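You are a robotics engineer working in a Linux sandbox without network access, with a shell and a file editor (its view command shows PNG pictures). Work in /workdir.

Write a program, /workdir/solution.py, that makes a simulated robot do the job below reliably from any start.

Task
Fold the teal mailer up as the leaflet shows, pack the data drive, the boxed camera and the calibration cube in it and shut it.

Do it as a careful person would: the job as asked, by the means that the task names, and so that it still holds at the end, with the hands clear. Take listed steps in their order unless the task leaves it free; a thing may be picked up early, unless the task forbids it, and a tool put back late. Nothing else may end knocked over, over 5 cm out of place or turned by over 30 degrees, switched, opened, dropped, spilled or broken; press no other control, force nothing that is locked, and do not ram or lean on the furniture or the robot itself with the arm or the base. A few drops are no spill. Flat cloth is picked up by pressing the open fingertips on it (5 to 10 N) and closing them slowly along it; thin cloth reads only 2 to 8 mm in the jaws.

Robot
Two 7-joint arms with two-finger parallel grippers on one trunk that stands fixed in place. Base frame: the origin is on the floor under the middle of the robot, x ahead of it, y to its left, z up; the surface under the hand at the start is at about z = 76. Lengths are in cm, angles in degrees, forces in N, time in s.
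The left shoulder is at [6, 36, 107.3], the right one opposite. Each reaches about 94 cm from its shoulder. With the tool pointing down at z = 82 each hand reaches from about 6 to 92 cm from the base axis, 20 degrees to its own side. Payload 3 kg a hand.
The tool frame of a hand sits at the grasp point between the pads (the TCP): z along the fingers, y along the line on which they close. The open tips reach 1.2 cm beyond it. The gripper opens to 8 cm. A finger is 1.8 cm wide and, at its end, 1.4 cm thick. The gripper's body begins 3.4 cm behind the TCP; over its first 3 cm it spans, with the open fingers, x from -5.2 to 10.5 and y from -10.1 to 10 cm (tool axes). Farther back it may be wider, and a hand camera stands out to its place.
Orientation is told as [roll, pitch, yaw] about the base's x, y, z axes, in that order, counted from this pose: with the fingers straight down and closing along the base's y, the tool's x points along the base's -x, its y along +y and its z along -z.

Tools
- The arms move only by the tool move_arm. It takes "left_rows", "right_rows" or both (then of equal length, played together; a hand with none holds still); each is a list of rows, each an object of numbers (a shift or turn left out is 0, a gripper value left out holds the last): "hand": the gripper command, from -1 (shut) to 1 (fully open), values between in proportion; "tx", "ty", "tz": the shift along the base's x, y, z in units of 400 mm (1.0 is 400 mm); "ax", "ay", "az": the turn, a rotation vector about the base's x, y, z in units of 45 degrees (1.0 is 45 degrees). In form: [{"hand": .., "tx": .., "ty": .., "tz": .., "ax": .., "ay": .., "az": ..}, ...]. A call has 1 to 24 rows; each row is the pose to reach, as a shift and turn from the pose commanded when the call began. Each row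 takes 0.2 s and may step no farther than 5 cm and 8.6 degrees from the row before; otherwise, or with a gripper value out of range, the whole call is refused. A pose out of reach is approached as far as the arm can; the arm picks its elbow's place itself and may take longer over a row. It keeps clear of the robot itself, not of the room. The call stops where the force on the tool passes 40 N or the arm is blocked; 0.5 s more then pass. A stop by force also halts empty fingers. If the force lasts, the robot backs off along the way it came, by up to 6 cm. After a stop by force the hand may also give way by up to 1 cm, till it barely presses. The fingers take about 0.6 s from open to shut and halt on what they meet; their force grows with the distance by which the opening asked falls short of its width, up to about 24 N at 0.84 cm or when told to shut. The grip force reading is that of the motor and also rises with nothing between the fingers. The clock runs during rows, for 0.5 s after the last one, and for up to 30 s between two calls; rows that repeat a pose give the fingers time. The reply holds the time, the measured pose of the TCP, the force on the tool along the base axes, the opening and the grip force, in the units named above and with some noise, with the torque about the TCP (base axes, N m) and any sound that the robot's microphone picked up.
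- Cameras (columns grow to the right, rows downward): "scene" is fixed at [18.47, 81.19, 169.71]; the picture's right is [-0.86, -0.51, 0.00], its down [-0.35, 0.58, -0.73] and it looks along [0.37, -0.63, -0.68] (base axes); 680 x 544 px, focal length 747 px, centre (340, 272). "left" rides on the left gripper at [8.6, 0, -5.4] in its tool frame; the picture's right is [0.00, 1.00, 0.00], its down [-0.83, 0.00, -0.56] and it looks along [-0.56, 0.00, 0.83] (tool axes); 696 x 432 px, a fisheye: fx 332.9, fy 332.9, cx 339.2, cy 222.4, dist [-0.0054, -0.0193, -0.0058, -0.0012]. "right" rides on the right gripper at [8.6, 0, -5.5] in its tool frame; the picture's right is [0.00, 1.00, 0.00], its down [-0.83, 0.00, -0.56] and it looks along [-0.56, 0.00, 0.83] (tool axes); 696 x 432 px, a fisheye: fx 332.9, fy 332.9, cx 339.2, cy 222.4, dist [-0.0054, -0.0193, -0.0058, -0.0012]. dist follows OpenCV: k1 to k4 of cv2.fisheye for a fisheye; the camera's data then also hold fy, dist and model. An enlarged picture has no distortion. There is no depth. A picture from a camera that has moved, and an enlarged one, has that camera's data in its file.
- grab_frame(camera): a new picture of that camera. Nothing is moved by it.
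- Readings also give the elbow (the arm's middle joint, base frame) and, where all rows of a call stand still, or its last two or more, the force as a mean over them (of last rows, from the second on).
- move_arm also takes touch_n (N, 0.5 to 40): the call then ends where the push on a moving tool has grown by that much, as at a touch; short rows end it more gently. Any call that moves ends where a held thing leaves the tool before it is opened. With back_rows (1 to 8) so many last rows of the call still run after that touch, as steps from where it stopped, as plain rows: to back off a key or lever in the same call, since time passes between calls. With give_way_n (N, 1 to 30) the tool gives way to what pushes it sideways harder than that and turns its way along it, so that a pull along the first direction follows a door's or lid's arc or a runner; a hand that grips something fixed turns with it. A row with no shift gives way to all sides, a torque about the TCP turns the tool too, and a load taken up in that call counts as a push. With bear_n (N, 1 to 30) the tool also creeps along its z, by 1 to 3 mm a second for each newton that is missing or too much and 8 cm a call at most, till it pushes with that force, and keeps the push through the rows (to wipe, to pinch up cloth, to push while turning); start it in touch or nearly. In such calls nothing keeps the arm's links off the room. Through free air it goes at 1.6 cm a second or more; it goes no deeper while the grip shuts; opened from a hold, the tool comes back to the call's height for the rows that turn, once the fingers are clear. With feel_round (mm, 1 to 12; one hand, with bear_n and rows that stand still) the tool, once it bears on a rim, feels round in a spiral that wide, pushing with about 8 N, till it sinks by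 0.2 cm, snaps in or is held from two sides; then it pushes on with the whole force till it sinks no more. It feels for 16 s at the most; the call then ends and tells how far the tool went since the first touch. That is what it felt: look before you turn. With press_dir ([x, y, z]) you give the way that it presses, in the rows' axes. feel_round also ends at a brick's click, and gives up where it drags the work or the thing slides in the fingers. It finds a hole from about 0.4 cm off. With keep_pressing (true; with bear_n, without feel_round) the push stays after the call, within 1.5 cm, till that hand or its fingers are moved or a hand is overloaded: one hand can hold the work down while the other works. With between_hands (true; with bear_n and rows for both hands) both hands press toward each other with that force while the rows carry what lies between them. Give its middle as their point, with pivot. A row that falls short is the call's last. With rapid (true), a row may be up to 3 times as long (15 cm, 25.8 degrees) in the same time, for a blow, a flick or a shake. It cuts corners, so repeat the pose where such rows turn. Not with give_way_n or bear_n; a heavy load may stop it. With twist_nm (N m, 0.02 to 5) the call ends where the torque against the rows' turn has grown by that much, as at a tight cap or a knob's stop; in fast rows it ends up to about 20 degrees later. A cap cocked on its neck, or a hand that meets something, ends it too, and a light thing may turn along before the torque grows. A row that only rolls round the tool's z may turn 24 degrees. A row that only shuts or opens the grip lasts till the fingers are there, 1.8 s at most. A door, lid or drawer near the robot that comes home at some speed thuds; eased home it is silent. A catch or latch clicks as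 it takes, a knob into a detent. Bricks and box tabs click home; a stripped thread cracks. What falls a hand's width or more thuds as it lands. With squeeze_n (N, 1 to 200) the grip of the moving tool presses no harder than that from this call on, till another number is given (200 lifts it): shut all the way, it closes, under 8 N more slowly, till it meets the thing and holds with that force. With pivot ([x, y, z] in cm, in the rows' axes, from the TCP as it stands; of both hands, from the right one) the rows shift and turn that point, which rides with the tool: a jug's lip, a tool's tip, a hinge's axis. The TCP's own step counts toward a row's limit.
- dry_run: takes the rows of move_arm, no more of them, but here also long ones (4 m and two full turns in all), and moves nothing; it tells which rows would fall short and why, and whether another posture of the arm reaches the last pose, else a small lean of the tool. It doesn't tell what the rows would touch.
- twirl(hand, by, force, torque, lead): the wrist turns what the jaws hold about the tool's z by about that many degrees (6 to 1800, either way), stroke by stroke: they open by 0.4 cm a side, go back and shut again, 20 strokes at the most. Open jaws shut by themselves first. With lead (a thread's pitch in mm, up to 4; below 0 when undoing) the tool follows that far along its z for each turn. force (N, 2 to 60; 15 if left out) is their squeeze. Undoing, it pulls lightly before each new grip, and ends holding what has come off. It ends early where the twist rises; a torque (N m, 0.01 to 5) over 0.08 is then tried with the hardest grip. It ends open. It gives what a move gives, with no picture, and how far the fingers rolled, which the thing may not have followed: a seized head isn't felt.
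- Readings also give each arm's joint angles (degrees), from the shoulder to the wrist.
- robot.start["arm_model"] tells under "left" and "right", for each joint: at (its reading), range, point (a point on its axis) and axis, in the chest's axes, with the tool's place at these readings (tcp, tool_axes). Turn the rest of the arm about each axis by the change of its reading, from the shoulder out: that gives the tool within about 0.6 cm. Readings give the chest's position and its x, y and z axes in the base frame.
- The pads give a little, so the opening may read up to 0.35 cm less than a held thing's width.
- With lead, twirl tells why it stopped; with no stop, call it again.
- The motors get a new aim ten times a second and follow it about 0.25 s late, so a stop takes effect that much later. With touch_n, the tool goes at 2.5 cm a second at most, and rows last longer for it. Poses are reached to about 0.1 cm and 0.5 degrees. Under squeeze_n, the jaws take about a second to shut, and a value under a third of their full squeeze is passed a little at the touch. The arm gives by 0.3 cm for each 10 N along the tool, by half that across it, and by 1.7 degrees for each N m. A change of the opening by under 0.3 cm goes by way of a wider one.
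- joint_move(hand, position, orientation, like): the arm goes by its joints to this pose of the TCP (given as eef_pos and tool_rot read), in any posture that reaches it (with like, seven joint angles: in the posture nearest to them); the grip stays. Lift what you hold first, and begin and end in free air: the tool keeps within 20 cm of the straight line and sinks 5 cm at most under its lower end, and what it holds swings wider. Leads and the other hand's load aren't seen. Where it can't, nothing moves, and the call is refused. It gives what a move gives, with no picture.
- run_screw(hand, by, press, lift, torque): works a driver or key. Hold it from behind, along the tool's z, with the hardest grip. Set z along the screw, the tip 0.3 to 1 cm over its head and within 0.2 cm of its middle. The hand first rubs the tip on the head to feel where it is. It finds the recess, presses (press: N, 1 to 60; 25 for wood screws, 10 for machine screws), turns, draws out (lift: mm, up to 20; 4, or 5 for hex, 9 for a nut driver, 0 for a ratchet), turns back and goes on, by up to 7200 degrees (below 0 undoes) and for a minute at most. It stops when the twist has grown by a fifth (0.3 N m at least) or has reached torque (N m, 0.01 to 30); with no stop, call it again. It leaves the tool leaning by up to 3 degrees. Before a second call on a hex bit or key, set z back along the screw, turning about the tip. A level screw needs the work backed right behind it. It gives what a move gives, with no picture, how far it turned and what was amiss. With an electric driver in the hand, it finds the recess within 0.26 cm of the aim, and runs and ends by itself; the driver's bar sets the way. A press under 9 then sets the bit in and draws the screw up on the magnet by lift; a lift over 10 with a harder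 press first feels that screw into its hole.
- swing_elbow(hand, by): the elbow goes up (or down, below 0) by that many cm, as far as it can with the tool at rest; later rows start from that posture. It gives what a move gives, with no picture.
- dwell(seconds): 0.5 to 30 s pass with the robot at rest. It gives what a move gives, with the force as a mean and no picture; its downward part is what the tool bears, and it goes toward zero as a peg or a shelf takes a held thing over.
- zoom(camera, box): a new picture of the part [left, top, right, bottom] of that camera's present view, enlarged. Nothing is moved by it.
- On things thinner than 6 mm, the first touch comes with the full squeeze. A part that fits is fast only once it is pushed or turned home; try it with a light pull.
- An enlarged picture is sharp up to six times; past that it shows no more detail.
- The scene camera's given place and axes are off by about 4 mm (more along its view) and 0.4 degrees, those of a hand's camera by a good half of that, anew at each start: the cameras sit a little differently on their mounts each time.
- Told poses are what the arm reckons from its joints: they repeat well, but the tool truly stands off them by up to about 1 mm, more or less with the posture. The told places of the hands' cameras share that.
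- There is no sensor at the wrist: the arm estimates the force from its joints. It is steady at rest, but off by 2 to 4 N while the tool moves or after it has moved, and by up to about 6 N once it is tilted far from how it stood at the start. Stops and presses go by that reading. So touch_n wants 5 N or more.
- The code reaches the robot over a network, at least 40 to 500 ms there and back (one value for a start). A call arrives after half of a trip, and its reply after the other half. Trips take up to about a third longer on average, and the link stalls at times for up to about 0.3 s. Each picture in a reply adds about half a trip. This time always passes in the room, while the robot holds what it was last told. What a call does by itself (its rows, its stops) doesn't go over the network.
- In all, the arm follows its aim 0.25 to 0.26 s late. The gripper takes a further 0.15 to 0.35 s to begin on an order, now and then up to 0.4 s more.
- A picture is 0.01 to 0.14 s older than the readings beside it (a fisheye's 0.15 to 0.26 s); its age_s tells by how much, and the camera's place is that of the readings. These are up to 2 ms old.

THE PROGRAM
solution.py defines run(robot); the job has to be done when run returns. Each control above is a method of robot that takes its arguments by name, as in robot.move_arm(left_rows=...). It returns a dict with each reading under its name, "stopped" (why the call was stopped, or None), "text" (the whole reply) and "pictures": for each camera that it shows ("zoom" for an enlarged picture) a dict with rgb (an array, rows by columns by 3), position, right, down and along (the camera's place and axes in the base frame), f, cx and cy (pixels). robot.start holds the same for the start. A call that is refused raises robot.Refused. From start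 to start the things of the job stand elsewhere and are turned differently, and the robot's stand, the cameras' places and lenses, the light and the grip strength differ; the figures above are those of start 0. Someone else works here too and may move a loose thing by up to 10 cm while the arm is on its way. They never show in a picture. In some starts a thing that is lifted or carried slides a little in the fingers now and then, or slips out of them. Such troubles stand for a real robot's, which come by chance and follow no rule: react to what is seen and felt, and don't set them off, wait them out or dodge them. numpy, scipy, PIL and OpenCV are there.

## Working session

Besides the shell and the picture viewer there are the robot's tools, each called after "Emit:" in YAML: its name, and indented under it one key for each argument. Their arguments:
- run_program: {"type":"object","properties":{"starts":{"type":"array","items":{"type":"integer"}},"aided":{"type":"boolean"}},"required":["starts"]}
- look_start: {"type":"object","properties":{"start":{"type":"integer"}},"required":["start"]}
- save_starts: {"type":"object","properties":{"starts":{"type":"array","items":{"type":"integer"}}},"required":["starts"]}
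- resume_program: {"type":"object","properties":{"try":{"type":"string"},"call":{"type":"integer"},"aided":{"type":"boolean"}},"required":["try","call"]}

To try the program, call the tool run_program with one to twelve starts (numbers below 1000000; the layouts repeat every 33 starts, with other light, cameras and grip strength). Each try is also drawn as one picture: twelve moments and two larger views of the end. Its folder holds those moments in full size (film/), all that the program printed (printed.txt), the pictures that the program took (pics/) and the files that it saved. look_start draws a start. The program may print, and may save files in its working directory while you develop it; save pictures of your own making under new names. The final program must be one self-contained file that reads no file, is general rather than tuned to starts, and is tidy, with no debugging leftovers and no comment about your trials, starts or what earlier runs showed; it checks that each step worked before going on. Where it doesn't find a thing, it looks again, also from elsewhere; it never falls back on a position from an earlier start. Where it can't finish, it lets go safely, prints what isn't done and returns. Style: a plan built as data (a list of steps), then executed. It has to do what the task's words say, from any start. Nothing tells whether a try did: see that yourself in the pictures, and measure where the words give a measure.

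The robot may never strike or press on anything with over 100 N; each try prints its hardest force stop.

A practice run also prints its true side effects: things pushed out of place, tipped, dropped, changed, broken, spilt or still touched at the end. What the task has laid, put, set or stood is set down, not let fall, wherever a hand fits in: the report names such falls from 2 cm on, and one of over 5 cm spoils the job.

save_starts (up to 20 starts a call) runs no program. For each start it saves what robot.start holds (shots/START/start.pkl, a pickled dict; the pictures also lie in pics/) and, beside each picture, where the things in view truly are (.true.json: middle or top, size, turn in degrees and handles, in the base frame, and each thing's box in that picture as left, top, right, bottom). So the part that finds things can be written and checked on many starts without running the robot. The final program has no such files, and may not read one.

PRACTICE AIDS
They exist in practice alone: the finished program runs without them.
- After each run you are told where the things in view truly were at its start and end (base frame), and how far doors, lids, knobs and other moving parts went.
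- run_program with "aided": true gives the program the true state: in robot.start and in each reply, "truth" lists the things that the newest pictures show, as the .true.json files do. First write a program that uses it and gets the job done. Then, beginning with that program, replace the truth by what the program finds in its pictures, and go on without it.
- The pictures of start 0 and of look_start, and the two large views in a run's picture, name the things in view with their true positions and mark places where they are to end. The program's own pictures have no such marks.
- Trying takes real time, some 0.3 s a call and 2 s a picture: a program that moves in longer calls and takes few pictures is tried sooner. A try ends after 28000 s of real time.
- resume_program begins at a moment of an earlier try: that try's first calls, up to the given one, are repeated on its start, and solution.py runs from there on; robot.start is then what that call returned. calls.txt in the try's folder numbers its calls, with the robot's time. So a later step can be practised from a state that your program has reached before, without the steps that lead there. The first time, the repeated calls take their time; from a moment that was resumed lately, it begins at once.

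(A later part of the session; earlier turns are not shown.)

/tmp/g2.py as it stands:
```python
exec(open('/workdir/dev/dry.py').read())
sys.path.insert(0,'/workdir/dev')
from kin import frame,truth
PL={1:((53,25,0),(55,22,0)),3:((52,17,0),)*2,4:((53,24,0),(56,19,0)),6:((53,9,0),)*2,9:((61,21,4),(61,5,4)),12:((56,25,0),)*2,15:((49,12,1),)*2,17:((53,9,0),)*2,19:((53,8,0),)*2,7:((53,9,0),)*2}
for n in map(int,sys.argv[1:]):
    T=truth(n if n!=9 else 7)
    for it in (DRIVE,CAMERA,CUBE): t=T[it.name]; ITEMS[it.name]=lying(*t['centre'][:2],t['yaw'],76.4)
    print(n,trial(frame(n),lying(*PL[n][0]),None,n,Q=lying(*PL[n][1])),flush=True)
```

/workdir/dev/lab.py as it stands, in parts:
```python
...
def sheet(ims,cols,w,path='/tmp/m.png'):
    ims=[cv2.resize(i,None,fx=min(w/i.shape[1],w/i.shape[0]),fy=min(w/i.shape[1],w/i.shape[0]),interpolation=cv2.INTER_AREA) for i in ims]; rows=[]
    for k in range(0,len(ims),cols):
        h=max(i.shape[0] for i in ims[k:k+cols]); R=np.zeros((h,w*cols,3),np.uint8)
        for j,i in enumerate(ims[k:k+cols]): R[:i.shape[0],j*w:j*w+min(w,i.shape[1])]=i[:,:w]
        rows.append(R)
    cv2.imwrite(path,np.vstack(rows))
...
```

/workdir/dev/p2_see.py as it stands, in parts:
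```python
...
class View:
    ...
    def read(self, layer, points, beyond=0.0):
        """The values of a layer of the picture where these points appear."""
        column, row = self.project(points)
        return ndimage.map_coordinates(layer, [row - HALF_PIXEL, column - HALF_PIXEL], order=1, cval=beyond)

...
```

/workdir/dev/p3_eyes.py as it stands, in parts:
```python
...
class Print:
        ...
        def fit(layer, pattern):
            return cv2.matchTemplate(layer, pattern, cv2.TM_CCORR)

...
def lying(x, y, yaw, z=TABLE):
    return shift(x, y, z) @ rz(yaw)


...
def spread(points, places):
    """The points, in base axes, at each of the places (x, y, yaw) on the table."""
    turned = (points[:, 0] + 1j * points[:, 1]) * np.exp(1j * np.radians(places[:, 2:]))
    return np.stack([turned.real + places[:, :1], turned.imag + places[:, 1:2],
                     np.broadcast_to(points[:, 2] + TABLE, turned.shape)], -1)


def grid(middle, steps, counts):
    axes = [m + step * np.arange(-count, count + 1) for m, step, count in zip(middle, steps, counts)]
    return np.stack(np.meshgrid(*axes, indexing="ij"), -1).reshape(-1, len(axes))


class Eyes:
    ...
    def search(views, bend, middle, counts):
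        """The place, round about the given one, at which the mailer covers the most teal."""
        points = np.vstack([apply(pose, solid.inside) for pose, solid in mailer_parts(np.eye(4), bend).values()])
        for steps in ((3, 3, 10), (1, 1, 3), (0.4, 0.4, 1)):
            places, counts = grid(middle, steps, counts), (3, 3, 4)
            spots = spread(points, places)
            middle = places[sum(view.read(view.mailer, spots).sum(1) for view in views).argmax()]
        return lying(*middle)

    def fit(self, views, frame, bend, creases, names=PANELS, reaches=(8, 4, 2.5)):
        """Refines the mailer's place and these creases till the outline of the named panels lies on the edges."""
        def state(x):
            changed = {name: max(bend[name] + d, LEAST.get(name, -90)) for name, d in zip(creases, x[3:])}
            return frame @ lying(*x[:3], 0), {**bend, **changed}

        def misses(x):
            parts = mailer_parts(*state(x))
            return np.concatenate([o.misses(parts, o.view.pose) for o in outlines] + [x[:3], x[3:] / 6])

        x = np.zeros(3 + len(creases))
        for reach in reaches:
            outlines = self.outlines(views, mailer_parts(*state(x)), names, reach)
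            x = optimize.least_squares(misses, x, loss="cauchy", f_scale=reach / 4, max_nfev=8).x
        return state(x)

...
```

```bash
cd /workdir/dev; cat lab.py; cat /tmp/s27.py; cat x_drag.py; cat res.py; ls ../runs | tail -30
```

```text
import pickle, json, time, sys
for f in ('p0_geo.py','p1_arm.py','p2_see.py','p3_eyes.py'): exec(open('/workdir/dev/'+f).read())
np.set_printoptions(precision=2,suppress=True,linewidth=170)
NOBALLS=(np.array([[0,0,900.]]),np.array([1.]))
def draw(view,outs,scale=2,crop=True):
    im=cv2.resize(view.picture['rgb'],None,fx=scale,fy=scale,interpolation=cv2.INTER_CUBIC)[:,:,::-1].copy(); allp=[]
    for o,parts in outs:
        P=o.place(parts)[o.keep]; c,r=view.project(P); ok=o.support(); allp.append(np.c_[c,r])
        for x,y,g,f in zip(c,r,ok,o.found): cv2.circle(im,(int(x*scale),int(y*scale)),1,(0,255,0) if g else (0,0,255) if not f else (0,255,255),-1)
    if crop and len(np.vstack(allp)):
        a=np.vstack(allp); lo=np.maximum(0,(a.min(0)-25)*scale).astype(int); hi=((a.max(0)+25)*scale).astype(int); im=im[lo[1]:hi[1],lo[0]:hi[0]]
    return im
def sheet(ims,cols,w,path='/tmp/m.png'):
    ims=[cv2.resize(i,None,fx=min(w/i.shape[1],w/i.shape[0]),fy=min(w/i.shape[1],w/i.shape[0]),interpolation=cv2.INTER_AREA) for i in ims]; rows=[]
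    for k in range(0,len(ims),cols):
        h=max(i.shape[0] for i in ims[k:k+cols]); R=np.zeros((h,w*cols,3),np.uint8)
        for j,i in enumerate(ims[k:k+cols]): R[:i.shape[0],j*w:j*w+min(w,i.shape[1])]=i[:,:w]
        rows.append(R)
    cv2.imwrite(path,np.vstack(rows))
import glob,os
def load(run,lazy=False):
    run=run if '/' in run else sorted(glob.glob('/workdir/runs/'+run+'*'))[0]
    D=pickle.load(open(run+'/data.pkl','rb')); P=[p for p in sorted(glob.glob(run+'/pics/*.png')) if not os.path.basename(p).startswith('000')]
    assert len(P)==len(D),(len(P),len(D))
    final={r['side']:r['mount'] for r in D if r['side']}
    for r,p in zip(D,P): r['path']=p; r['final']=final.get(r['side'])
    return D
def view_of(r):
    v=View({**r['camera'],'rgb':cv2.imread(r['path'])[:,:,::-1].copy()},r['balls'],r['side'])
    if r['side']: v.pose=Eyes.mounted(v,r['final'])
    return v
def mapim(M,frames=(),pts=None):
    im=np.dstack([np.clip(M.room*25,0,255),np.clip(M.inward*60,0,120),(M.room==0)*200]).astype(np.uint8); im=cv2.resize(im,None,fx=2,fy=2)
    for F,col in frames:
        for _,_,_,o in PANELS.values():
            c=(apply(F,[(*p,0) for p in o])[:,:2]-M.CORNER)/M.CELL*2; cv2.polylines(im,[c[:,::-1].astype(np.int32)],True,col,1)
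    return im[::-1,::-1].copy()
def raw(run):
    run=sorted(glob.glob('/workdir/runs/'+run))[0]; V=[]
    for p in sorted(glob.glob(run+'/pics/*.png')):
        if os.path.basename(p).startswith('000'): continue
        V.append(p)
    return V
def rview(p):
    c=json.load(open(p[:-4]+'.json')); c=c.get('camera',c) if isinstance(c.get('camera'),dict) else c
    v=View({**c,'rgb':cv2.imread(p)[:,:,::-1].copy()},NOBALLS,1 if 'left' in p[-9:] else -1 if 'right' in p[-10:] else None); return v
exec(open('/workdir/dev/lab.py').read())
P=raw(sys.argv[1]); E=Eyes(None,None); V=[rview(p) for p in P[:7]]
F=E.search(V[:3],{},*ANYWHERE); print(F[:2,3],heading(F))
V=V[3:]; F=E.search(V,{},*ANYWHERE); print(F[:2,3],heading(F)); F=E.calibrate(V,F); print(F[:2,3],heading(F),E.mounts,[round(E.support([v],F,{}),2) for v in V])
parts=mailer_parts(F,{}); sheet([draw(v,[(E.outlines([v],parts,PANELS,3)[0],parts)],3) for v in V],2,700)
def real_run(robot):
    j = Job(robot); A = j.arms; AID.job = j
    def tr(n): t = AID.T[n]; return t['centre'], t['yaw'], t.get('tilt')
    if robot.start['time'] > 100:
        j.frame = lying(51, 23, 0)
        A.move(RIGHT, *[(j.vantage(RIGHT, vec(56, -2, TABLE), DOWN, 30), OPEN)] * 2); j.eyes.grab(RIGHT)
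        for it, way, f in ((DRIVE, (2.5, -1), 6), (DRIVE, (-1, -2), 10), (CAMERA, (-1, -1.5), 8), (CUBE, (0, -3), 6)):
            P = AID.item(it); top = put(rz(60) @ DOWN, apply(P, (0, 0, it.size[2])))
            A.move(RIGHT, (shift(0, 0, 8) @ top, 0.0), (shift(0, 0, 8) @ top, 0.0), shift(0, 0, 0.8) @ top); a = tr(it.name)
            A.touch(RIGHT, shift(0, 0, -1) @ top, 6)
            A.play({RIGHT: [A.aim[RIGHT]] * 3 + [shift(*way, 0) @ A.aim[RIGHT]]}, step=0.4, bear_n=f, press_dir=[0, 0, -1]); F = A.force(RIGHT)
            A.rise(RIGHT, 10); j.eyes.grab(RIGHT)
            builtins.print(it.name, way, a, tr(it.name), F, tr('post tray'))
    else:
        A.move_both({side: [(put(DOWN, (44, 14 + side * 19, 108), (0, 0, 0)), OPEN)] * 3 for side in NAME}); j.eyes.grab(LEFT); j.eyes.grab()
        j.frame = AID.frame
        for goal, f in ((lying(60, 27, 20), 10), (lying(55, 22, 0), 20)):
            spot = put(along_v(LEFT, 0), (4, 0, CARD + 0.8)); F0 = j.frame
            j.go(LEFT, shift(0, 0, 12) @ spot, spot); j.touch_down(LEFT, 2)
            at = j.at(LEFT); A.play({LEFT: [A.aim[LEFT]] * 3 + [goal @ at]}, step=0.7, swing=2, bear_n=f, press_dir=[0, 0, -1]); F = A.force(LEFT)
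            A.rise(LEFT, 20); j.eyes.grab(LEFT); j.eyes.grab(); j.frame = AID.frame
            builtins.print(F0[:2, 3], heading(F0), goal[:2, 3], heading(goal), '->', AID.frame[:2, 3], heading(AID.frame), F, AID.angles())
import sys,glob,re
# compact summary of runs
for run in sorted(sum([glob.glob('/workdir/runs/'+a+'*') for a in sys.argv[1:]],[])):
    L=open(run+'/log.txt').read().split('\n'); out=[]; step=''
    for l in L:
        if l.startswith('====='): step=l[6:]
        if l.startswith('>>'): out.append('   '+l[:210])
        if l.startswith('----') and 'est' in l:
            e=[float(x) for x in re.search(r'err (\S+)',l)[1].split(',')]
            T=dict((k,int(v)) for k,v in re.findall(r'(\w+)=(-?\d+)',l.split('||')[0])); E=dict((k,int(v)) for k,v in re.findall(r'(\w+)=(-?\d+)',l.split('||')[1]))
            bad=[f'{k}{T[k]}/{E.get(k,0)}' for k in T if abs(T[k]-E.get(k,0))>(2 if k=='B' else 12 if k[1:] in('o','t','i','fe') else 5)]
            if max(map(abs,e[:2]))>.28 or abs(e[2])>1 or bad: out.append(f'   ? {step[:26]} {e} {bad}')
            last=l
    print(run.split('/')[-1],re.search(r'at \[.*?\] \S+',last)[0],last[last.find('[('):].replace(' ','') if '[(' in last else ''); print('\n'.join(out))
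065_start17
065_start18
065_start19
065_start3
066_start34
066_start36
066_start39
066_start42
066_start45
066_start48
066_start49
066_start52
067_start34
067_start39
067_start42
067_start45
067_start48
067_start49
067_start69
067_start78
068_start20
068_start21
068_start22
068_start23
068_start24
068_start25
068_start26
068_start27
069_start21
070_start22
```

```bash
cd /workdir; cat runs/069_start21/log.txt | cut -c1-260; cat runs/069_start21/printed.txt; cat runs/068_start21/printed.txt; cat runs/068_start26/printed.txt; cat runs/068_start22/printed.txt; ls runs/068_start26 runs/068_start26/pics | head -100
```

```text
#4 6s  L[4 0 2.3] F[1 1 1] g8.00 q6:31 | | d0.01,-0.01,-0.0
#5 8s  L[4 0 1.5] F[-0 0 1] g8.00 q6:30 | | d0.01,-0.01,-0.0 STOP stopped in row 5 (left hand): the force on the tool changed by as much as was asked; the commanded pose now li
#6 10s  L[3.3 -0.4 1.5] F[0 1 1] g8.00 q6:30 | | d-0.24,-0.21,-0.2 STOP stopped in row 6 (left hand): the force on the tool passed its limit at 40 N (the readings are from after the 
#7 12s  L[3.3 -0.3 3.5] F[-0 0 0] g8.00 q6:32 | | d-0.23,-0.20,-0.2
#8 13s  L[3.3 -0.3 21.5] F[0 1 -0] g8.00 q6:52 | | d-0.23,-0.20,-0.2
#11 16s  L[4 -0  2.3] F[-1 1 0] g8.00 q6:31 | | d0.00,0.00,-0.0
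#12 18s  L[4.1 -0  1.5] F[-0 1 2] g8.00 q6:31 | | d0.00,-0.01,-0.0 STOP stopped in row 6 (left hand): the force on the tool changed by as much as was asked; the commanded pose now li
#13 22s  L[0.4 -1.7 1.5] F[2 1 1] g8.00 q6:28 | | d-2.55,-0.91,-3.8 STOP stopped in row 11 (left hand): the force on the tool passed its limit at 40 N (the readings are from after the
#14 23s  L[0.4 -1.7 3.5] F[0 1 -0] g8.00 q6:30 | | d-2.55,-0.91,-3.8
#15 25s  L[0.4 -1.7 21.5] F[-1 -0 0] g8.00 q6:51 | | d-2.55,-0.91,-3.8
[63.99 31.95] 34.048501785819575 [60. 27.] 19.999999999999996 -> [63.91 31.66] 33.88191028763942 [-0.3  1.1  1.2] 
[63.91 31.66] 33.88191028763942 [55. 22.] 0.0 -> [62.3  29.48] 30.0708299714313 [0.8 1.9 1.4] 
find the blank: right hand out of reach, approached as far as the arm can: row 1 (row 1: the arm is stretched; short by 2.1 cm and 7.0 degrees)
find the blank: right hand out of reach, approached as far as the arm can: row 1 (row 1: the arm is stretched; short by 2.1 cm and 7.0 degrees)
find the blank: right hand out of reach, approached as far as the arm can: row 1 (row 1: the arm is stretched; short by 2.1 cm and 6.0 degrees)
find the blank: right hand out of reach, approached as far as the arm can: row 1 (row 1: the arm is stretched; short by 2.0 cm and 5.0 degrees)
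Not done: find the blank; break the creases of the front and back walls; stand the front wall up; stand the back wall up; fold the right back ear in; fold the right front ear in; fold the left back ear in; fold the left front ear in; bring the back wall upright; fold the left side wall over and lock it; fold the right side wall over and lock it; set the box handy for packing; pack the data drive; pack the boxed camera; pack the calibration cube; fold the left wing in; fold the right wing in; bend the tuck; shut the lid with the tuck inside
pack the data drive: stopped in row 10 (right hand): the held thing left the tool; the commanded pose is now the measured one
pack the data drive: a finger met something beside the data drive
pack the data drive: stopped in row 10 (right hand): the held thing left the tool; the commanded pose is now the measured one
The mailer is folded, packed and shut.
pack the data drive: a finger met something beside the data drive
pack the data drive: a finger met something beside the data drive
pack the data drive: a finger met something beside the data drive
pack the data drive: a finger met something beside the data drive
Not done: pack the data drive; pack the boxed camera; pack the calibration cube; fold the left wing in; fold the right wing in; bend the tuck; shut the lid with the tuck inside
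runs/068_start26:
calls.txt
film
film.png
pics
printed.txt
solution.py

runs/068_start26/pics:
000_left.json
000_left.png
000_right.json
000_right.png
000_scene.json
000_scene.png
002_left.json
002_left.png
003_right.json
003_right.png
004_scene.json
004_scene.png
008_left.json
008_left.png
013_right.json
013_right.png
017_left.json
017_left.png
018_right.json
018_right.png
022_right.json
022_right.png
065_right.json
065_right.png
076_left.json
076_left.png
086_left.json
086_left.png
099_left.json
099_left.png
105_left.json
105_left.png
106_right.json
106_right.png
109_left.json
109_left.png
122_right.json
122_right.png
131_right.json
131_right.png
136_left.json
136_left.png
137_right.json
137_right.png
141_right.json
141_right.png
153_left.json
153_left.png
161_left.json
161_left.png
164_left.json
164_left.png
170_left.json
170_left.png
171_right.json
171_right.png
175_right.json
175_right.png
202_left.json
202_left.png
203_right.json
203_right.png
206_left.json
206_left.png
232_left.json
232_left.png
233_right.json
233_right.png
236_right.json
236_right.png
240_right.json
240_right.png
244_right.json
244_right.png
254_left.json
254_left.png
255_right.json
255_right.png
259_right.json
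259_right.png
262_right.json
262_right.png
273_left.json
273_left.png
274_right.json
274_right.png
277_right.json
277_right.png
280_right.json
280_right.png
284_right.json
```

```bash
cd /workdir/dev; cat p0_geo.py | sed -n 1,175p; cat dry.py g2.py
```

```text
"""Folds the teal mailer, packs the data drive, the boxed camera and the calibration cube in it, and shuts it.

The mailer is a model of hinged panels that is fitted to the hands' pictures after every step; the items are found
by the print on their tops.  One hand holds the card while the other folds it, always past the wanted angle, because
it springs back.  make_plan lists the steps with their checks, and run carries them out.  Units: cm, degrees, N.
"""
import math
import re
from collections import namedtuple

import cv2
import numpy as np
from scipy import ndimage, optimize
from scipy.spatial.transform import Rotation

LEFT, RIGHT = 1, -1
NAME = {LEFT: "left", RIGHT: "right"}
TABLE = 76.0


class Trouble(Exception):
    """A step has not done what it should."""


def require(condition, complaint):
    if not condition:
        raise Trouble(complaint)


# ---------------------------------------------------------------- geometry

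def vec(*x):
    return np.array(x, float)


def sin(deg):
    return math.sin(math.radians(deg))


def cos(deg):
    return math.cos(math.radians(deg))


def shift(*xyz):
    pose = np.eye(4)
    pose[:3, 3] = xyz
    return pose


def turn(axis, deg, about=(0, 0, 0)):
    pose = np.eye(4)
    pose[:3, :3] = Rotation.from_rotvec(np.multiply(axis, deg), degrees=True).as_matrix()
    pose[:3, 3] = about - pose[:3, :3] @ about
    return pose


def rx(deg):
    return turn((1, 0, 0), deg)


def ry(deg):
    return turn((0, 1, 0), deg)


def rz(deg):
    return turn((0, 0, 1), deg)


def apply(pose, points):
    return np.asarray(points, float) @ pose[:3, :3].T + pose[:3, 3]


def inv(pose):
    return np.linalg.inv(pose)


def rotvec(a, b):
    """The turn that takes pose a to pose b, in degrees about the base's axes."""
    return Rotation.from_matrix(b[:3, :3] @ a[:3, :3].T).as_rotvec(degrees=True)


def heading(pose):
    return math.degrees(math.atan2(pose[1, 0], pose[0, 0]))


def wrap(deg, period=360):
    return (deg + period / 2) % period - period / 2


def sweep(first, last, step):
    """Values from first (left out) to last, no farther apart than step."""
    return np.linspace(first, last, max(1, math.ceil(abs(last - first) / step)) + 1)[1:]


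# ---------------------------------------------------------------- the mailer
# Mailer axes: origin on the table under the middle of the base, u towards the
# lid, v to the left, w up.  Outlines are those of the flat blank, in cm.

CARD = 0.3
HINGE_U, HINGE_V = 5.65, 9.33        # creases round the base
WALL = 5.78                          # height of a wall above its crease
EAR_V, WING_V = 8.99, 8.16           # creases of the ears and the wings
LID_U, TUCK_U = 11.46, 22.4          # creases of the lid and the tuck
TOP_V, INNER_V, END_V = 15.13, 15.8, 21.4


def mirrored(half):
    return half + [(u, -v) for u, v in reversed(half)]


def make_panels():
    """name -> (parent, a point on the crease, the crease's axis, outline)"""
    notch = [(-11.43 + 1.05 * cos(a), 1.05 * sin(a)) for a in (15, 50, 90)]
    panels = {
        "base": (None, (0, 0), (0, 0, 0), mirrored([(-HINGE_U, HINGE_V), (HINGE_U, HINGE_V)])),
        "front": ("base", (-HINGE_U, 0), (0, 1, 0), mirrored(notch + [(-11.43, EAR_V), (-HINGE_U, EAR_V)])),
        "back": ("base", (HINGE_U, 0), (0, -1, 0), mirrored([(HINGE_U, EAR_V), (LID_U, EAR_V)])),
        "lid": ("back", (LID_U, 0), (0, -1, 0), mirrored([(LID_U, WING_V), (TUCK_U, WING_V)])),
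        "tuck": ("lid", (TUCK_U, 0), (0, -1, 0),
                 mirrored([(TUCK_U, 7.7), (25.5, 7.7), (26.5, 7.43), (27.23, 6.7), (27.5, 5.7)])),
    }
    ear = [(11.2, EAR_V), (11.05, 11.7), (9.6, 14.2), (6.3, 14.2), (5.95, 13.8), (5.95, EAR_V)]
    wing = [(21.6, WING_V), (20.0, 13.07), (16.4, 13.07), (14.2, 11.8), (12.7, 10.2), (11.8, 8.6), (11.8, WING_V)]
    for s in (LEFT, RIGHT):
        for name, parent, v, outline in (
                ("front ear", "front", EAR_V, [(-u, v) for u, v in ear]),
                ("back ear", "back", EAR_V, ear),
                ("wing", "lid", WING_V, wing),
                ("outer", "base", HINGE_V, [(-5.77, HINGE_V), (-5.77, TOP_V), (5.77, TOP_V), (5.77, HINGE_V)]),
                ("top", ("outer", s), TOP_V, [(-5.4, TOP_V), (-5.4, INNER_V), (5.4, INNER_V), (5.4, TOP_V)]),
                ("inner", ("top", s), INNER_V, [(-5.4, INNER_V), (-5.07, END_V), (5.07, END_V), (5.4, INNER_V)])):
            panels[name, s] = (parent, (0, s * v), (s, 0, 0), [(a, s * b) for a, b in outline])
    return panels


PANELS = make_panels()


def unfold(angles):
    """For each panel, the pose that carries it from the flat blank to its place at these crease angles."""
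    poses = {}
    for name, (parent, point, axis, _) in PANELS.items():
        own = turn(axis, angles.get(name, 0.0), vec(*point, CARD / 2))
        poses[name] = own if parent is None else poses[parent] @ own
    return poses


# ---------------------------------------------------------------- the hands

DOWN = np.diag([-1.0, 1.0, -1.0, 1.0])
TIP = 1.2            # from the grasp point to the fingertips
FINGER = 1.4         # a finger's thickness
HALF_PAD = 0.88      # half of a finger's width
OPEN = 8.0
LENS = (8.6, 0, -5.4)


def along_u(side, lean=0.0, tilt=0.0):
    """Jaws closing along u, camera outward; lean is outward, tilt is towards the lid."""
    return ry(tilt) @ rx(-side * lean) @ rz(-90 * side) @ DOWN


def along_v(side, lean=0.0, tilt=0.0, yaw=0.0):
    """Jaws closing along v, camera towards the robot unless turned by yaw."""
    return ry(tilt) @ rx(-side * lean) @ rz(yaw) @ DOWN


def put(attitude, point, own=(0, 0, TIP)):
    """The tool pose with this attitude that brings the tool's own point to the given point."""
    return shift(*point) @ attitude @ shift(*-vec(*own))

import pickle, json, time, sys
for f in ('p0_geo.py','p1_arm.py','p2_see.py','p3_eyes.py'): exec(open('/workdir/dev/'+f).read())
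def unit(v): return v/(np.linalg.norm(v,axis=-1,keepdims=True)+1e-12)
np.set_printoptions(precision=1,suppress=True,linewidth=190)
CREASES=[k for k in PANELS if k!='base']
def require(c,m): pass
class Eyes:
    def __init__(s,*a): pass
    def grab(s,*a): pass
    def measure(s,v,f,b,c): return f,b
    def confirms(s,*a): return True
    def find(s,v,item,*a): return ITEMS[item.name]
    def held(s,v,f,pose): return pose
    def gripped(s,*a): return True
    def learn(s,*a): pass
ITEMS={}
class Map:
    def __init__(s,P): s.P=P
    def best_place(s,*a): return s.P
class Fake:
    class Refused(Exception): pass
    def __init__(s,n=0):
        s.start=dict(pickle.load(open(f'/workdir/shots/{n}/start.pkl','rb')))
        s.K={h:Linkage(s.start['arm_model'][NAME[h]],s.start['chest position']) for h in NAME}
        s.q={h:vec(*s.start[NAME[h]+'_joint angles']) for h in NAME}; s.T={h:s.K[h].forward(s.q[h])[0] for h in NAME}; s.g={h:8. for h in NAME}; s.reset()
    def reset(s): s.w={h:np.zeros(6) for h in NAME}; s.sp={h:99 for h in NAME}; s.jm=0
    def reply(s,stopped=None):
        r={'stopped':stopped,'text':'heard: click, click'}
        for h,n in NAME.items():
            r[n+'_eef_pos']=s.T[h][:3,3]; r[n+'_tool_rot']=Rotation.from_matrix((s.T[h]@inv(DOWN))[:3,:3]).as_euler('xyz',degrees=True)
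            r[n+'_contact_force']=(0,0,0); r[n+'_grip_width']=s.g[h]; r[n+'_joint angles']=s.q[h]
        return r
    def move_arm(s,left_rows=(),right_rows=(),touch_n=None,**kw):
        R={1:left_rows,-1:right_rows}; T0=dict(s.T); n=max(map(len,R.values()))
        for i in range(n if not touch_n else max(1,round(n*.55))):
            for h,rows in R.items():
                if not rows: continue
                r=rows[i]; s.T[h]=shift(r['tx']*40,r['ty']*40,r['tz']*40)@turn((r['ax'],r['ay'],r['az']),45,T0[h][:3,3])@T0[h]; s.g[h]=r['hand']*4+4
                s.q[h]=s.K[h].follow(s.q[h],s.T[h]); s.w[h]=np.maximum(s.w[h],s.K[h].strain(s.q[h],s.T[h],s.K[-h].balls(s.q[-h]))); s.sp[h]=min(s.sp[h],s.K[h].spare(s.T[h]))
        return s.reply('touch' if touch_n else None)
    def joint_move(s,hand,like,**kw):
        h=1 if hand=='left' else -1; s.jm=max(s.jm,abs(vec(*like)-s.q[h]).max()); s.q[h]=vec(*like); return s.reply()
    def dwell(s,seconds): return s.reply()
exec(open('/workdir/dev/p4_job.py').read())
Folding.find_edge=lambda s,side,spot:(s.go(side,spot(3,.3),spot(0,.1)),(0.3,0.1))[1]
Packing.holds=lambda s,i:True
Arms.touch=lambda s,side,goal,force=6,step=.3:s.play({side:[goal]},step=step) and False
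def trial(F,P,only=None,n=0,thr=0.7,Q=None):
    R=Fake(n); j=Job(R); j.frame=F; j.place=P; j.map=Map(P); j.look(); out=''
    steps=[('tip',j.tip_base),('fw',j.front_wall),('bw',j.back_wall)]+[(f'e{w[0]}{"LR"[s<0]}',lambda s=s,w=w:j.ear(s,w)) for s in (-1,1) for w in ('back','front')]+[('rb',j.right_back_wall),('sL',lambda:j.side_wall(1)),('sR',lambda:j.side_wall(-1)),('fe',j.fetch),('pd',lambda:j.pack(DRIVE)),('pc',lambda:j.pack(CAMERA)),('pk',lambda:j.pack(CUBE)),('wL',lambda:j.wing(1)),('wR',lambda:j.wing(-1)),('tu',j.tuck),('sh',j.shut)]
    for k,f in steps:
        if only and k not in only: continue
        if k=='fe' and Q is not None: j.place=Q
        if k=='rb': j.bend['back']=76
        if k=='fw' and j.bend['back']==0: j.bend.update(front=45,back=28)
        if k[0]=='w': j.bend['back']=86
        R.reset(); f(); j.look()
        for h in NAME:
            bad=[f'{n}{x:.1f}' for n,x in zip(('miss','lim','q6','arm','trunk','table'),R.w[h]) if x>thr]
            if bad or R.sp[h]<1: out+=f' {k}{"LR"[h<0].lower()}:'+','.join(bad)+(f',sp{R.sp[h]:.1f}' if R.sp[h]<1 else '')
    return out
exec(open('/workdir/dev/dry.py').read())
import glob
from multiprocessing import Pool
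def one(n):
    run=sorted(glob.glob(f'/workdir/runs/06[0-3]_start{n}'))[-1]
    S=pickle.load(open(run+'/states.pkl','rb')); st=[v for k,v in S.items() if 'break' in k][0]
    M=TableMap.__new__(TableMap); M.__dict__.update(st['map']); F=st['aid'][2]; t=time.time(); P=M.best_place(F,BLANK); t=time.time()-t; Q=M.best_place(P,BOX)
    off=inv(Q)@P
    if not(np.linalg.norm(off[:2,3])>3.5 or abs(heading(off))>7): Q=P
    T={}
    for f in glob.glob(f'/workdir/shots/{n}/pics/*.true.json'): T.update({t['name']:t for t in json.load(open(f))['things']})
    for it in (DRIVE,CAMERA,CUBE): x=T[it.name]; ITEMS[it.name]=lying(*x['centre'][:2],x['yaw'],76.4)
    f=lambda P:'(%.0f,%.0f,%.0f)'%(*P[:2,3],heading(P))
    return f'{n} {f(F)}{f(P)}{f(Q)} {t:.1f}s'+trial(F,P,ONLY,n,THR,Q=Q),mapim(M,[(F,(0,255,0)),(P,(0,255,255))])
def mapim(M,frames=(),pts=None):
    im=np.dstack([np.clip(M.room*25,0,255),np.clip(M.inward*60,0,120),(M.room==0)*200]).astype(np.uint8); im=cv2.resize(im,None,fx=1.2,fy=1.2)
    for F,col in frames:
        for _,_,_,o in PANELS.values():
            c=(apply(F,[(*p,0) for p in o])[:,:2]-M.CORNER)/M.CELL*1.2; cv2.polylines(im,[c[:,::-1].astype(np.int32)],True,col,1)
    return im[::-1,::-1][10:-10,:290].copy()
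ONLY=None; THR=0.55
if __name__=='__main__':
    N=list(map(int,sys.argv[1:])) or range(19); ims=[]
    with Pool(2) as p:
        for s,im in p.imap(one,N): print(s,flush=True); ims.append(im)
    while len(ims)%5: ims.append(ims[0]*0)
    cv2.imwrite('/tmp/m.png',np.vstack([np.hstack(ims[i:i+5]) for i in range(0,len(ims),5)]))
```

```bash
cd /workdir/dev; cp -r . ../dev_bak_068 2>/dev/null; python - <<'E'
s=open('p3_eyes.py').read()
old=s[s.index('        for steps in ((3, 3, 10), (1, 1, 3), (0.4, 0.4, 1)):'):s.index('    def fit(self')]
new='''        places = [middle]
        for steps, kept in (((3, 3, 10), 80), ((1, 1, 3), 5), ((0.4, 0.4, 1), 1)):
            places, counts = np.vstack([grid(place, steps, counts) for place in places]), (2, 2, 2)
            spots = spread(points, places)
            places = places[np.argsort(-sum(view.read(view.mailer, spots).sum(1) for view in views))[:kept]]
        return lying(*places[0])

'''
s=s.replace(old,new); open('p3_eyes.py','w').write(s)
E
export OMP_NUM_THREADS=1; time python /tmp/s27.py 068_start27; sed -n 1,179p p2_see.py
```

```text
[52.4  6. ] -19.999999999999996
[52.4  6.4] -19.999999999999996
[52.39  6.01] -19.54763803054313 {1: array([ 0.18,  0.21, -0.12, -0.04,  0.01, -0.01]), -1: array([-0.21, -0.19, -0.47,  0.02, -0.01,  0.04])} [np.float64(0.93), np.float64(0.97), np.float64(0.94), np.float64(0.95)]


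# ---------------------------------------------------------------- pictures

class Solid:
    """A prism with points along its edges; its sides show bare card except at the given creases."""

    def __init__(self, outline, low, high, creases=None):
        corners = np.array(outline, float)
        hull = cv2.convexHull(corners.astype(np.float32))[:, 0].astype(float)
        planes, bare = [(0, 0, 1, high), (0, 0, -1, -low)], [False, False]
        for a, b in zip(hull, np.roll(hull, -1, 0)):
            normal = vec(b[1] - a[1], a[0] - b[0]) / np.linalg.norm(b - a)
            planes.append((*normal, 0, normal @ a))
            bare.append(creases is not None and all(abs(normal @ (a - point)) > 0.01 for point in creases))
        self.planes = np.array(planes + planes[:1] * (12 - len(planes)), float)
        self.bare = np.array(bare + [False] * (12 - len(bare)))
        points, ways = [], []
        for a, b in zip(corners, np.roll(corners, -1, 0)):
            count = round(np.linalg.norm(b - a) / 0.6)
            for k in (np.arange(count) + 0.5) / max(count, 1):
                points += [(*(a + k * (b - a)), z) for z in (low, high)]
                ways += [(*(b - a), 0)] * 2
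        self.points, self.ways = np.array(points), np.array(ways)
        self.corners = np.array([(*corner, z) for corner in corners for z in (low, high)])
        middle = hull.mean(0)
        self.inside = np.array([(*(middle + 0.8 * (point[:2] - middle)), high) for point in points[::8]])


def creases_of(name):
    return [vec(*point) for child, (parent, point, _, _) in PANELS.items() if parent and name in (child, parent)]


SLABS = {name: Solid(panel[3], 0, CARD, creases_of(name)) for name, panel in PANELS.items()}


def mailer_parts(frame, bend):
    return {name: (frame @ pose, SLABS[name]) for name, pose in unfold(bend).items()}


def cast(parts, eye, rays):
    """For each ray: how far it runs, the part that it hits (-1 for none) and whether it hits bare card."""
    planes = np.array([solid.planes for _, solid in parts])
    poses = np.array([pose for pose, _ in parts])
    normals = planes[..., :3] @ poses[:, :3, :3].transpose(0, 2, 1)
    room = planes[..., 3] + (normals * (poses[:, None, :3, 3] - eye)).sum(-1)
    rate = (rays @ normals.reshape(-1, 3).T).reshape(len(rays), *room.shape) + 1e-12
    run = room / rate
    entries = np.where(rate < 0, run, -np.inf)
    entry = entries.max(-1)
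    entry[(entry > np.where(rate > 0, run, np.inf).min(-1)) | (entry < 0)] = np.inf
    index, part = np.arange(len(rays)), entry.argmin(1)
    depth = entry[index, part]
    bare = np.array([solid.bare for _, solid in parts])[part, entries[index, part].argmax(-1)]
    return depth, np.where(np.isfinite(depth), part, -1), bare


def unit(vectors):
    return vectors / (np.linalg.norm(vectors, axis=-1, keepdims=True) + 1e-12)


def ramp(x, low, high):
    return np.clip((x - low) / (high - low), 0, 1)


class View:
    """One picture, its camera, and the parts of the robot that may be in it."""

    def __init__(self, picture, balls, side=None):
        self.side, self.picture = side, picture
        self.told = shift(*picture["position"])
        self.told[:3, :3] = Rotation.from_matrix(
            np.transpose([picture[axis] for axis in ("right", "down", "along")])).as_matrix()
        self.pose = self.told
        outside = np.linalg.norm(balls[0] - self.told[:3, 3], axis=1) > balls[1] + 1
        self.balls = balls[0][outside], balls[1][outside]
        self.rgb = cv2.GaussianBlur(picture["rgb"].astype(np.float32), (0, 0), 0.7)
        red, green, blue = np.log(self.rgb + 4).transpose(2, 0, 1)
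        self.cool, self.blue = green - red, blue - green
        self.teal = ramp(self.cool, 0.2, 0.4) * ramp(-self.blue, -0.28, -0.16)
        self.wood = ramp(-self.cool, 0.1, 0.2) * ramp(self.cool, -0.58, -0.5) * ramp(-self.blue, 0.3, 0.45)
        self.mailer = self.teal - self.wood
        self.signal = self.rgb[..., 1] - self.rgb[..., 0]

    def project(self, points):
        x, y, z = np.moveaxis((points - self.pose[:3, 3]) @ self.pose[:3, :3], -1, 0)
        radius, camera = np.hypot(x, y) + 1e-9, self.picture
        angle = np.arctan2(radius, z)
        if camera.get("model") == "fisheye":
            out = angle * np.polyval([*camera["dist"][::-1], 1], angle ** 2)
        else:
            out = np.tan(angle)
        out = np.where(angle < 1.02, out, 99) / radius
        return camera["cx"] + camera["f"] * out * x, camera["cy"] + camera.get("fy", camera["f"]) * out * y

    def read(self, layer, points, beyond=0.0):
        """The values of a layer of the picture where these points appear."""
        column, row = self.project(points)
        return ndimage.map_coordinates(layer, [row - HALF_PIXEL, column - HALF_PIXEL], order=1, cval=beyond)

    def patch(self, layer, points):
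        """The same for a grid of points."""
        column, row = np.float32(self.project(points)) - HALF_PIXEL
        return cv2.remap(layer, column, row, cv2.INTER_LINEAR, borderMode=cv2.BORDER_REPLICATE)

    def whiteness(self, point, cell):
        """A layer that shows print, about as coarse at this point as cells of this size are."""
        grain = 0.4 * cell * self.picture["f"] / np.linalg.norm(point - self.pose[:3, 3])
        return cv2.GaussianBlur(np.log(self.rgb.min(2) + 20), (0, 0), grain)

    def silhouette(self, parts):
        """The pixels that these parts cover."""
        mask = np.zeros(self.cool.shape, np.uint8)
        for pose, solid in parts.values():
            column, row = self.project(apply(pose, solid.points))
            for face in np.stack([column - HALF_PIXEL, row - HALF_PIXEL], -1).reshape(-1, 2, 2).transpose(1, 0, 2):
                cv2.fillPoly(mask, [(face * 8).astype(np.int32)], 1, shift=3)
        return mask

    def frames(self, points, margin):
        """Which points are in the picture, so many pixels from its rim."""
        (column, row), (rows, columns) = self.project(points), self.cool.shape
        return (abs(column - columns / 2) < columns / 2 - margin) & (abs(row - rows / 2) < rows / 2 - margin)

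    def shows(self, points):
        """Which points are in the picture and not behind the robot."""
        rays, to_balls = points - self.pose[:3, 3], self.balls[0] - self.pose[:3, 3]
        along = unit(rays) @ to_balls.T
        behind = (along > 0) & (along < np.linalg.norm(rays, axis=-1)[..., None]) \
            & ((to_balls ** 2).sum(1) - along ** 2 < self.balls[1] ** 2)
        return ~behind.any(-1) & self.frames(points, 4)


HALF_PIXEL = 0.5


class Outline:
    """The points at which a model's coloured faces should end in a view, and where they are seen to end."""

    def __init__(self, view, parts, names, signal, colour, reach):
        self.view, eye, listed = view, view.pose[:3, 3], list(parts.values())
        self.names = list(names)
        owner = np.concatenate([[list(parts).index(name)] * len(parts[name][1].points) for name in names])
        points = self.place(parts)
        ways = np.vstack([parts[name][1].ways @ parts[name][0][:3, :3].T for name in names])
        rays, far = unit(points - eye), np.linalg.norm(points - eye, axis=1)
        across = unit(np.cross(rays, ways))
        pixel = 1 / view.picture["f"]
        depth, part, bare = (x.reshape(2, -1) for x in cast(
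            listed, eye, np.vstack([rays + across * k * pixel for k in (-0.5, 0.5)])))
        own, void = (part == owner) & ~bare, (part < 0) | bare
        keep = (own & void[::-1]).any(0) & (depth > far - 1).all(0) & view.shows(points)
        self.keep = keep
        self.across = (across * np.where(own[0], 1, -1)[:, None])[keep]
        steps = np.arange(-reach - 2, reach + 2.1, 0.5)
        lines = points[keep, None] + (self.across * far[keep, None] * pixel)[:, None] * steps[:, None]
        values, tint, hue = view.read(signal, lines, np.nan), view.read(colour, lines), view.read(view.cool, lines)
        fall = np.nan_to_num(values[:, :-2] - values[:, 2:])
        worth = np.minimum(fall[:, 3:-3], 25) + 0.05 * fall[:, 3:-3]
        worth *= (fall[:, 3:-3] >= np.maximum(fall[:, 2:-4], fall[:, 4:-2])) * ramp(tint[:, :-8], 0.2, 0.7)
        worth *= ramp(hue[:, :-8] - np.minimum(hue[:, 6:-2], hue[:, 8:]), 0.05, 0.2)
        index = np.arange(len(worth))
        best = (worth * np.exp(-(steps[4:-4] / reach) ** 2)).argmax(1)
        before, peak, after = (fall[index, best + k] for k in (2, 3, 4))
        self.offset = steps[4 + best] + 0.25 * (after - before) / np.maximum(2 * peak - before - after, 1e-3)
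        self.found = worth[index, best] > 3.5
        self.pixel = pixel
        self.inner = self.across @ view.pose[:3, :3]

    def place(self, parts):
        return np.vstack([apply(parts[name][0], parts[name][1].points) for name in self.names])

    def misses(self, parts, pose):
        """How far, in pixels, each point of the model in this state is off the edge that was found for it."""
        rays = unit((self.place(parts)[self.keep] - pose[:3, 3]) @ pose[:3, :3])
        return ((rays * self.inner).sum(1) / self.pixel - self.offset)[self.found]

    def support(self, within=1.5):
        return self.found & (abs(self.offset) < within)
real	0m5.506s
user	0m4.571s
sys	0m0.728s
```

```bash
cd /workdir; sed -n 270,335p runs/068_start26/calls.txt | cut -c1-200; ls runs/068_start26/pics | grep png | tail -50 | tr '\n' ' '
```

```text
270 586.7 s grab_frame
271 587.9 s move_arm
272 588.2 s grab_frame
273 590.7 s move_arm
274 593.8 s move_arm
275 595.3 s move_arm
276 597.0 s move_arm
277 598.7 s move_arm
278 602.2 s move_arm
279 602.4 s grab_frame
280 602.8 s grab_frame
281 607.4 s move_arm
282 610.9 s move_arm
283 611.4 s grab_frame
284 613.9 s move_arm
285 616.0 s move_arm
286 616.3 s grab_frame
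287 618.0 s move_arm
288 620.1 s move_arm
289 621.8 s move_arm
290 622.0 s grab_frame
291 623.4 s move_arm
292 626.7 s move_arm
293 628.6 s move_arm
294 628.8 s grab_frame
295 633.5 s move_arm
296 634.6 s move_arm
297 634.9 s grab_frame
298 636.2 s move_arm
299 636.4 s grab_frame
300 639.5 s move_arm
301 642.7 s move_arm
302 644.6 s move_arm
303 647.0 s move_arm
304 648.1 s move_arm
305 649.5 s move_arm
306 651.2 s move_arm
307 652.9 s move_arm
308 656.4 s move_arm
309 656.6 s grab_frame
310 657.0 s grab_frame
311 661.1 s move_arm
312 664.7 s move_arm
313 665.0 s grab_frame
314 667.2 s move_arm
315 668.9 s joint_move
316 670.9 s move_arm
317 671.1 s grab_frame
318 672.7 s move_arm
319 674.8 s move_arm
320 676.6 s move_arm
321 676.9 s grab_frame
322 678.2 s move_arm
323 681.9 s move_arm
324 683.0 s move_arm
325 683.3 s grab_frame
326 686.0 s move_arm
327 687.1 s move_arm
328 687.4 s grab_frame
329 688.6 s move_arm
330 688.8 s grab_frame
331 690.1 s move_arm
332 693.2 s move_arm
333 694.6 s move_arm
334 696.3 s move_arm
335 697.8 s move_arm
232_left.png 233_right.png 236_right.png 240_right.png 244_right.png 254_left.png 255_right.png 259_right.png 262_right.png 273_left.png 274_right.png 277_right.png 280_right.png 284_right.png 295_left.png 296_right.png 299_right.png 302_right.png 306_right.png 311_right.png 314_left.png 316_right.png 323_left.png 324_right.png 327_right.png 331_right.png 335_right.png 339_right.png 342_left.png 344_right.png 355_left.png 356_right.png 359_right.png 363_right.png 367_right.png 372_right.png 375_left.png 377_right.png 384_left.png 385_right.png 389_right.png 403_left.png 404_right.png 408_left.png 422_left.png 423_right.png 426_left.png 441_right.png 456_left.png 457_right.png 
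```

View /workdir/runs/068_start26/film.png

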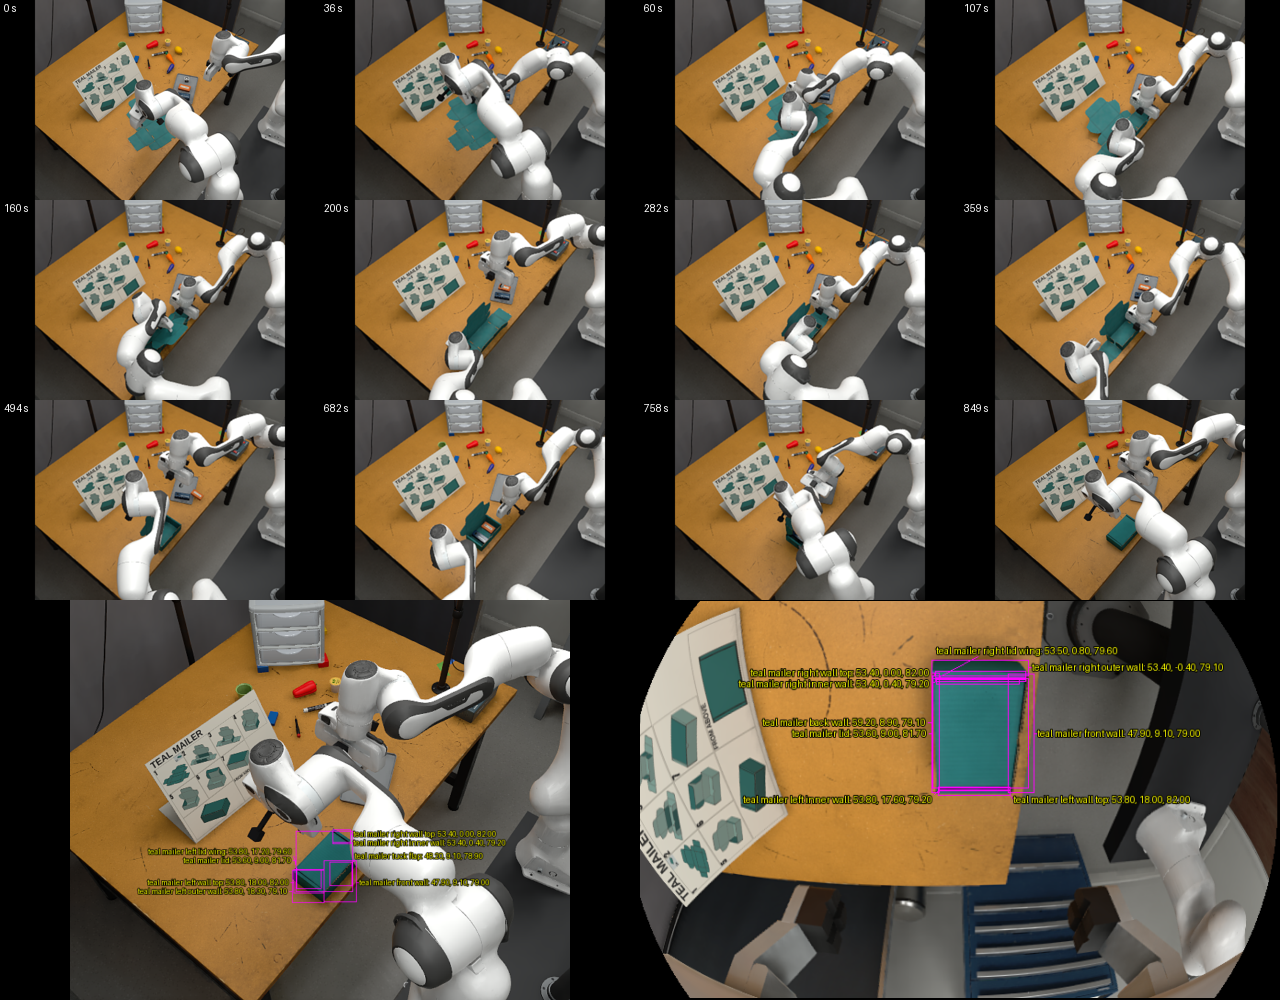

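```bash
cd /workdir; sed -n 224,270p runs/068_start26/calls.txt | cut -c1-200 | tr '\n' ';'; python - <<'E'
exec(open('/workdir/dev/lab.py').read())
ims=[]
for n in ('236','240','244','255','259','262','274','277','280','284','296','299'):
    im=cv2.imread(f'/workdir/runs/068_start26/pics/{n}_right.png'); cv2.putText(im,n,(10,40),0,1.3,(0,255,0),2); ims.append(im)
sheet(ims,3,460)
E
```

```text
224 512.2 s move_arm;225 513.9 s move_arm;226 514.8 s move_arm;227 516.1 s move_arm;228 517.7 s move_arm;229 519.6 s move_arm;230 522.9 s move_arm;231 523.2 s grab_frame;232 523.6 s grab_frame;233 527.9 s move_arm;234 531.4 s move_arm;235 531.7 s grab_frame;236 533.6 s move_arm;237 535.7 s move_arm;238 535.9 s grab_frame;239 538.0 s move_arm;240 540.2 s move_arm;241 542.1 s move_arm;242 542.3 s grab_frame;243 543.7 s move_arm;244 546.4 s move_arm;245 547.4 s move_arm;246 548.9 s move_arm;247 549.9 s move_arm;248 551.2 s move_arm;249 552.7 s move_arm;250 554.5 s move_arm;251 558.0 s move_arm;252 558.2 s grab_frame;253 558.6 s grab_frame;254 562.6 s move_arm;255 566.1 s move_arm;256 566.4 s grab_frame;257 568.5 s move_arm;258 570.6 s move_arm;259 570.8 s grab_frame;260 572.4 s move_arm;261 574.5 s move_arm;262 576.4 s move_arm;263 576.6 s grab_frame;264 578.0 s move_arm;265 580.1 s move_arm;266 581.2 s move_arm;267 581.4 s grab_frame;268 585.2 s move_arm;269 586.4 s move_arm;270 586.7 s grab_frame;
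```

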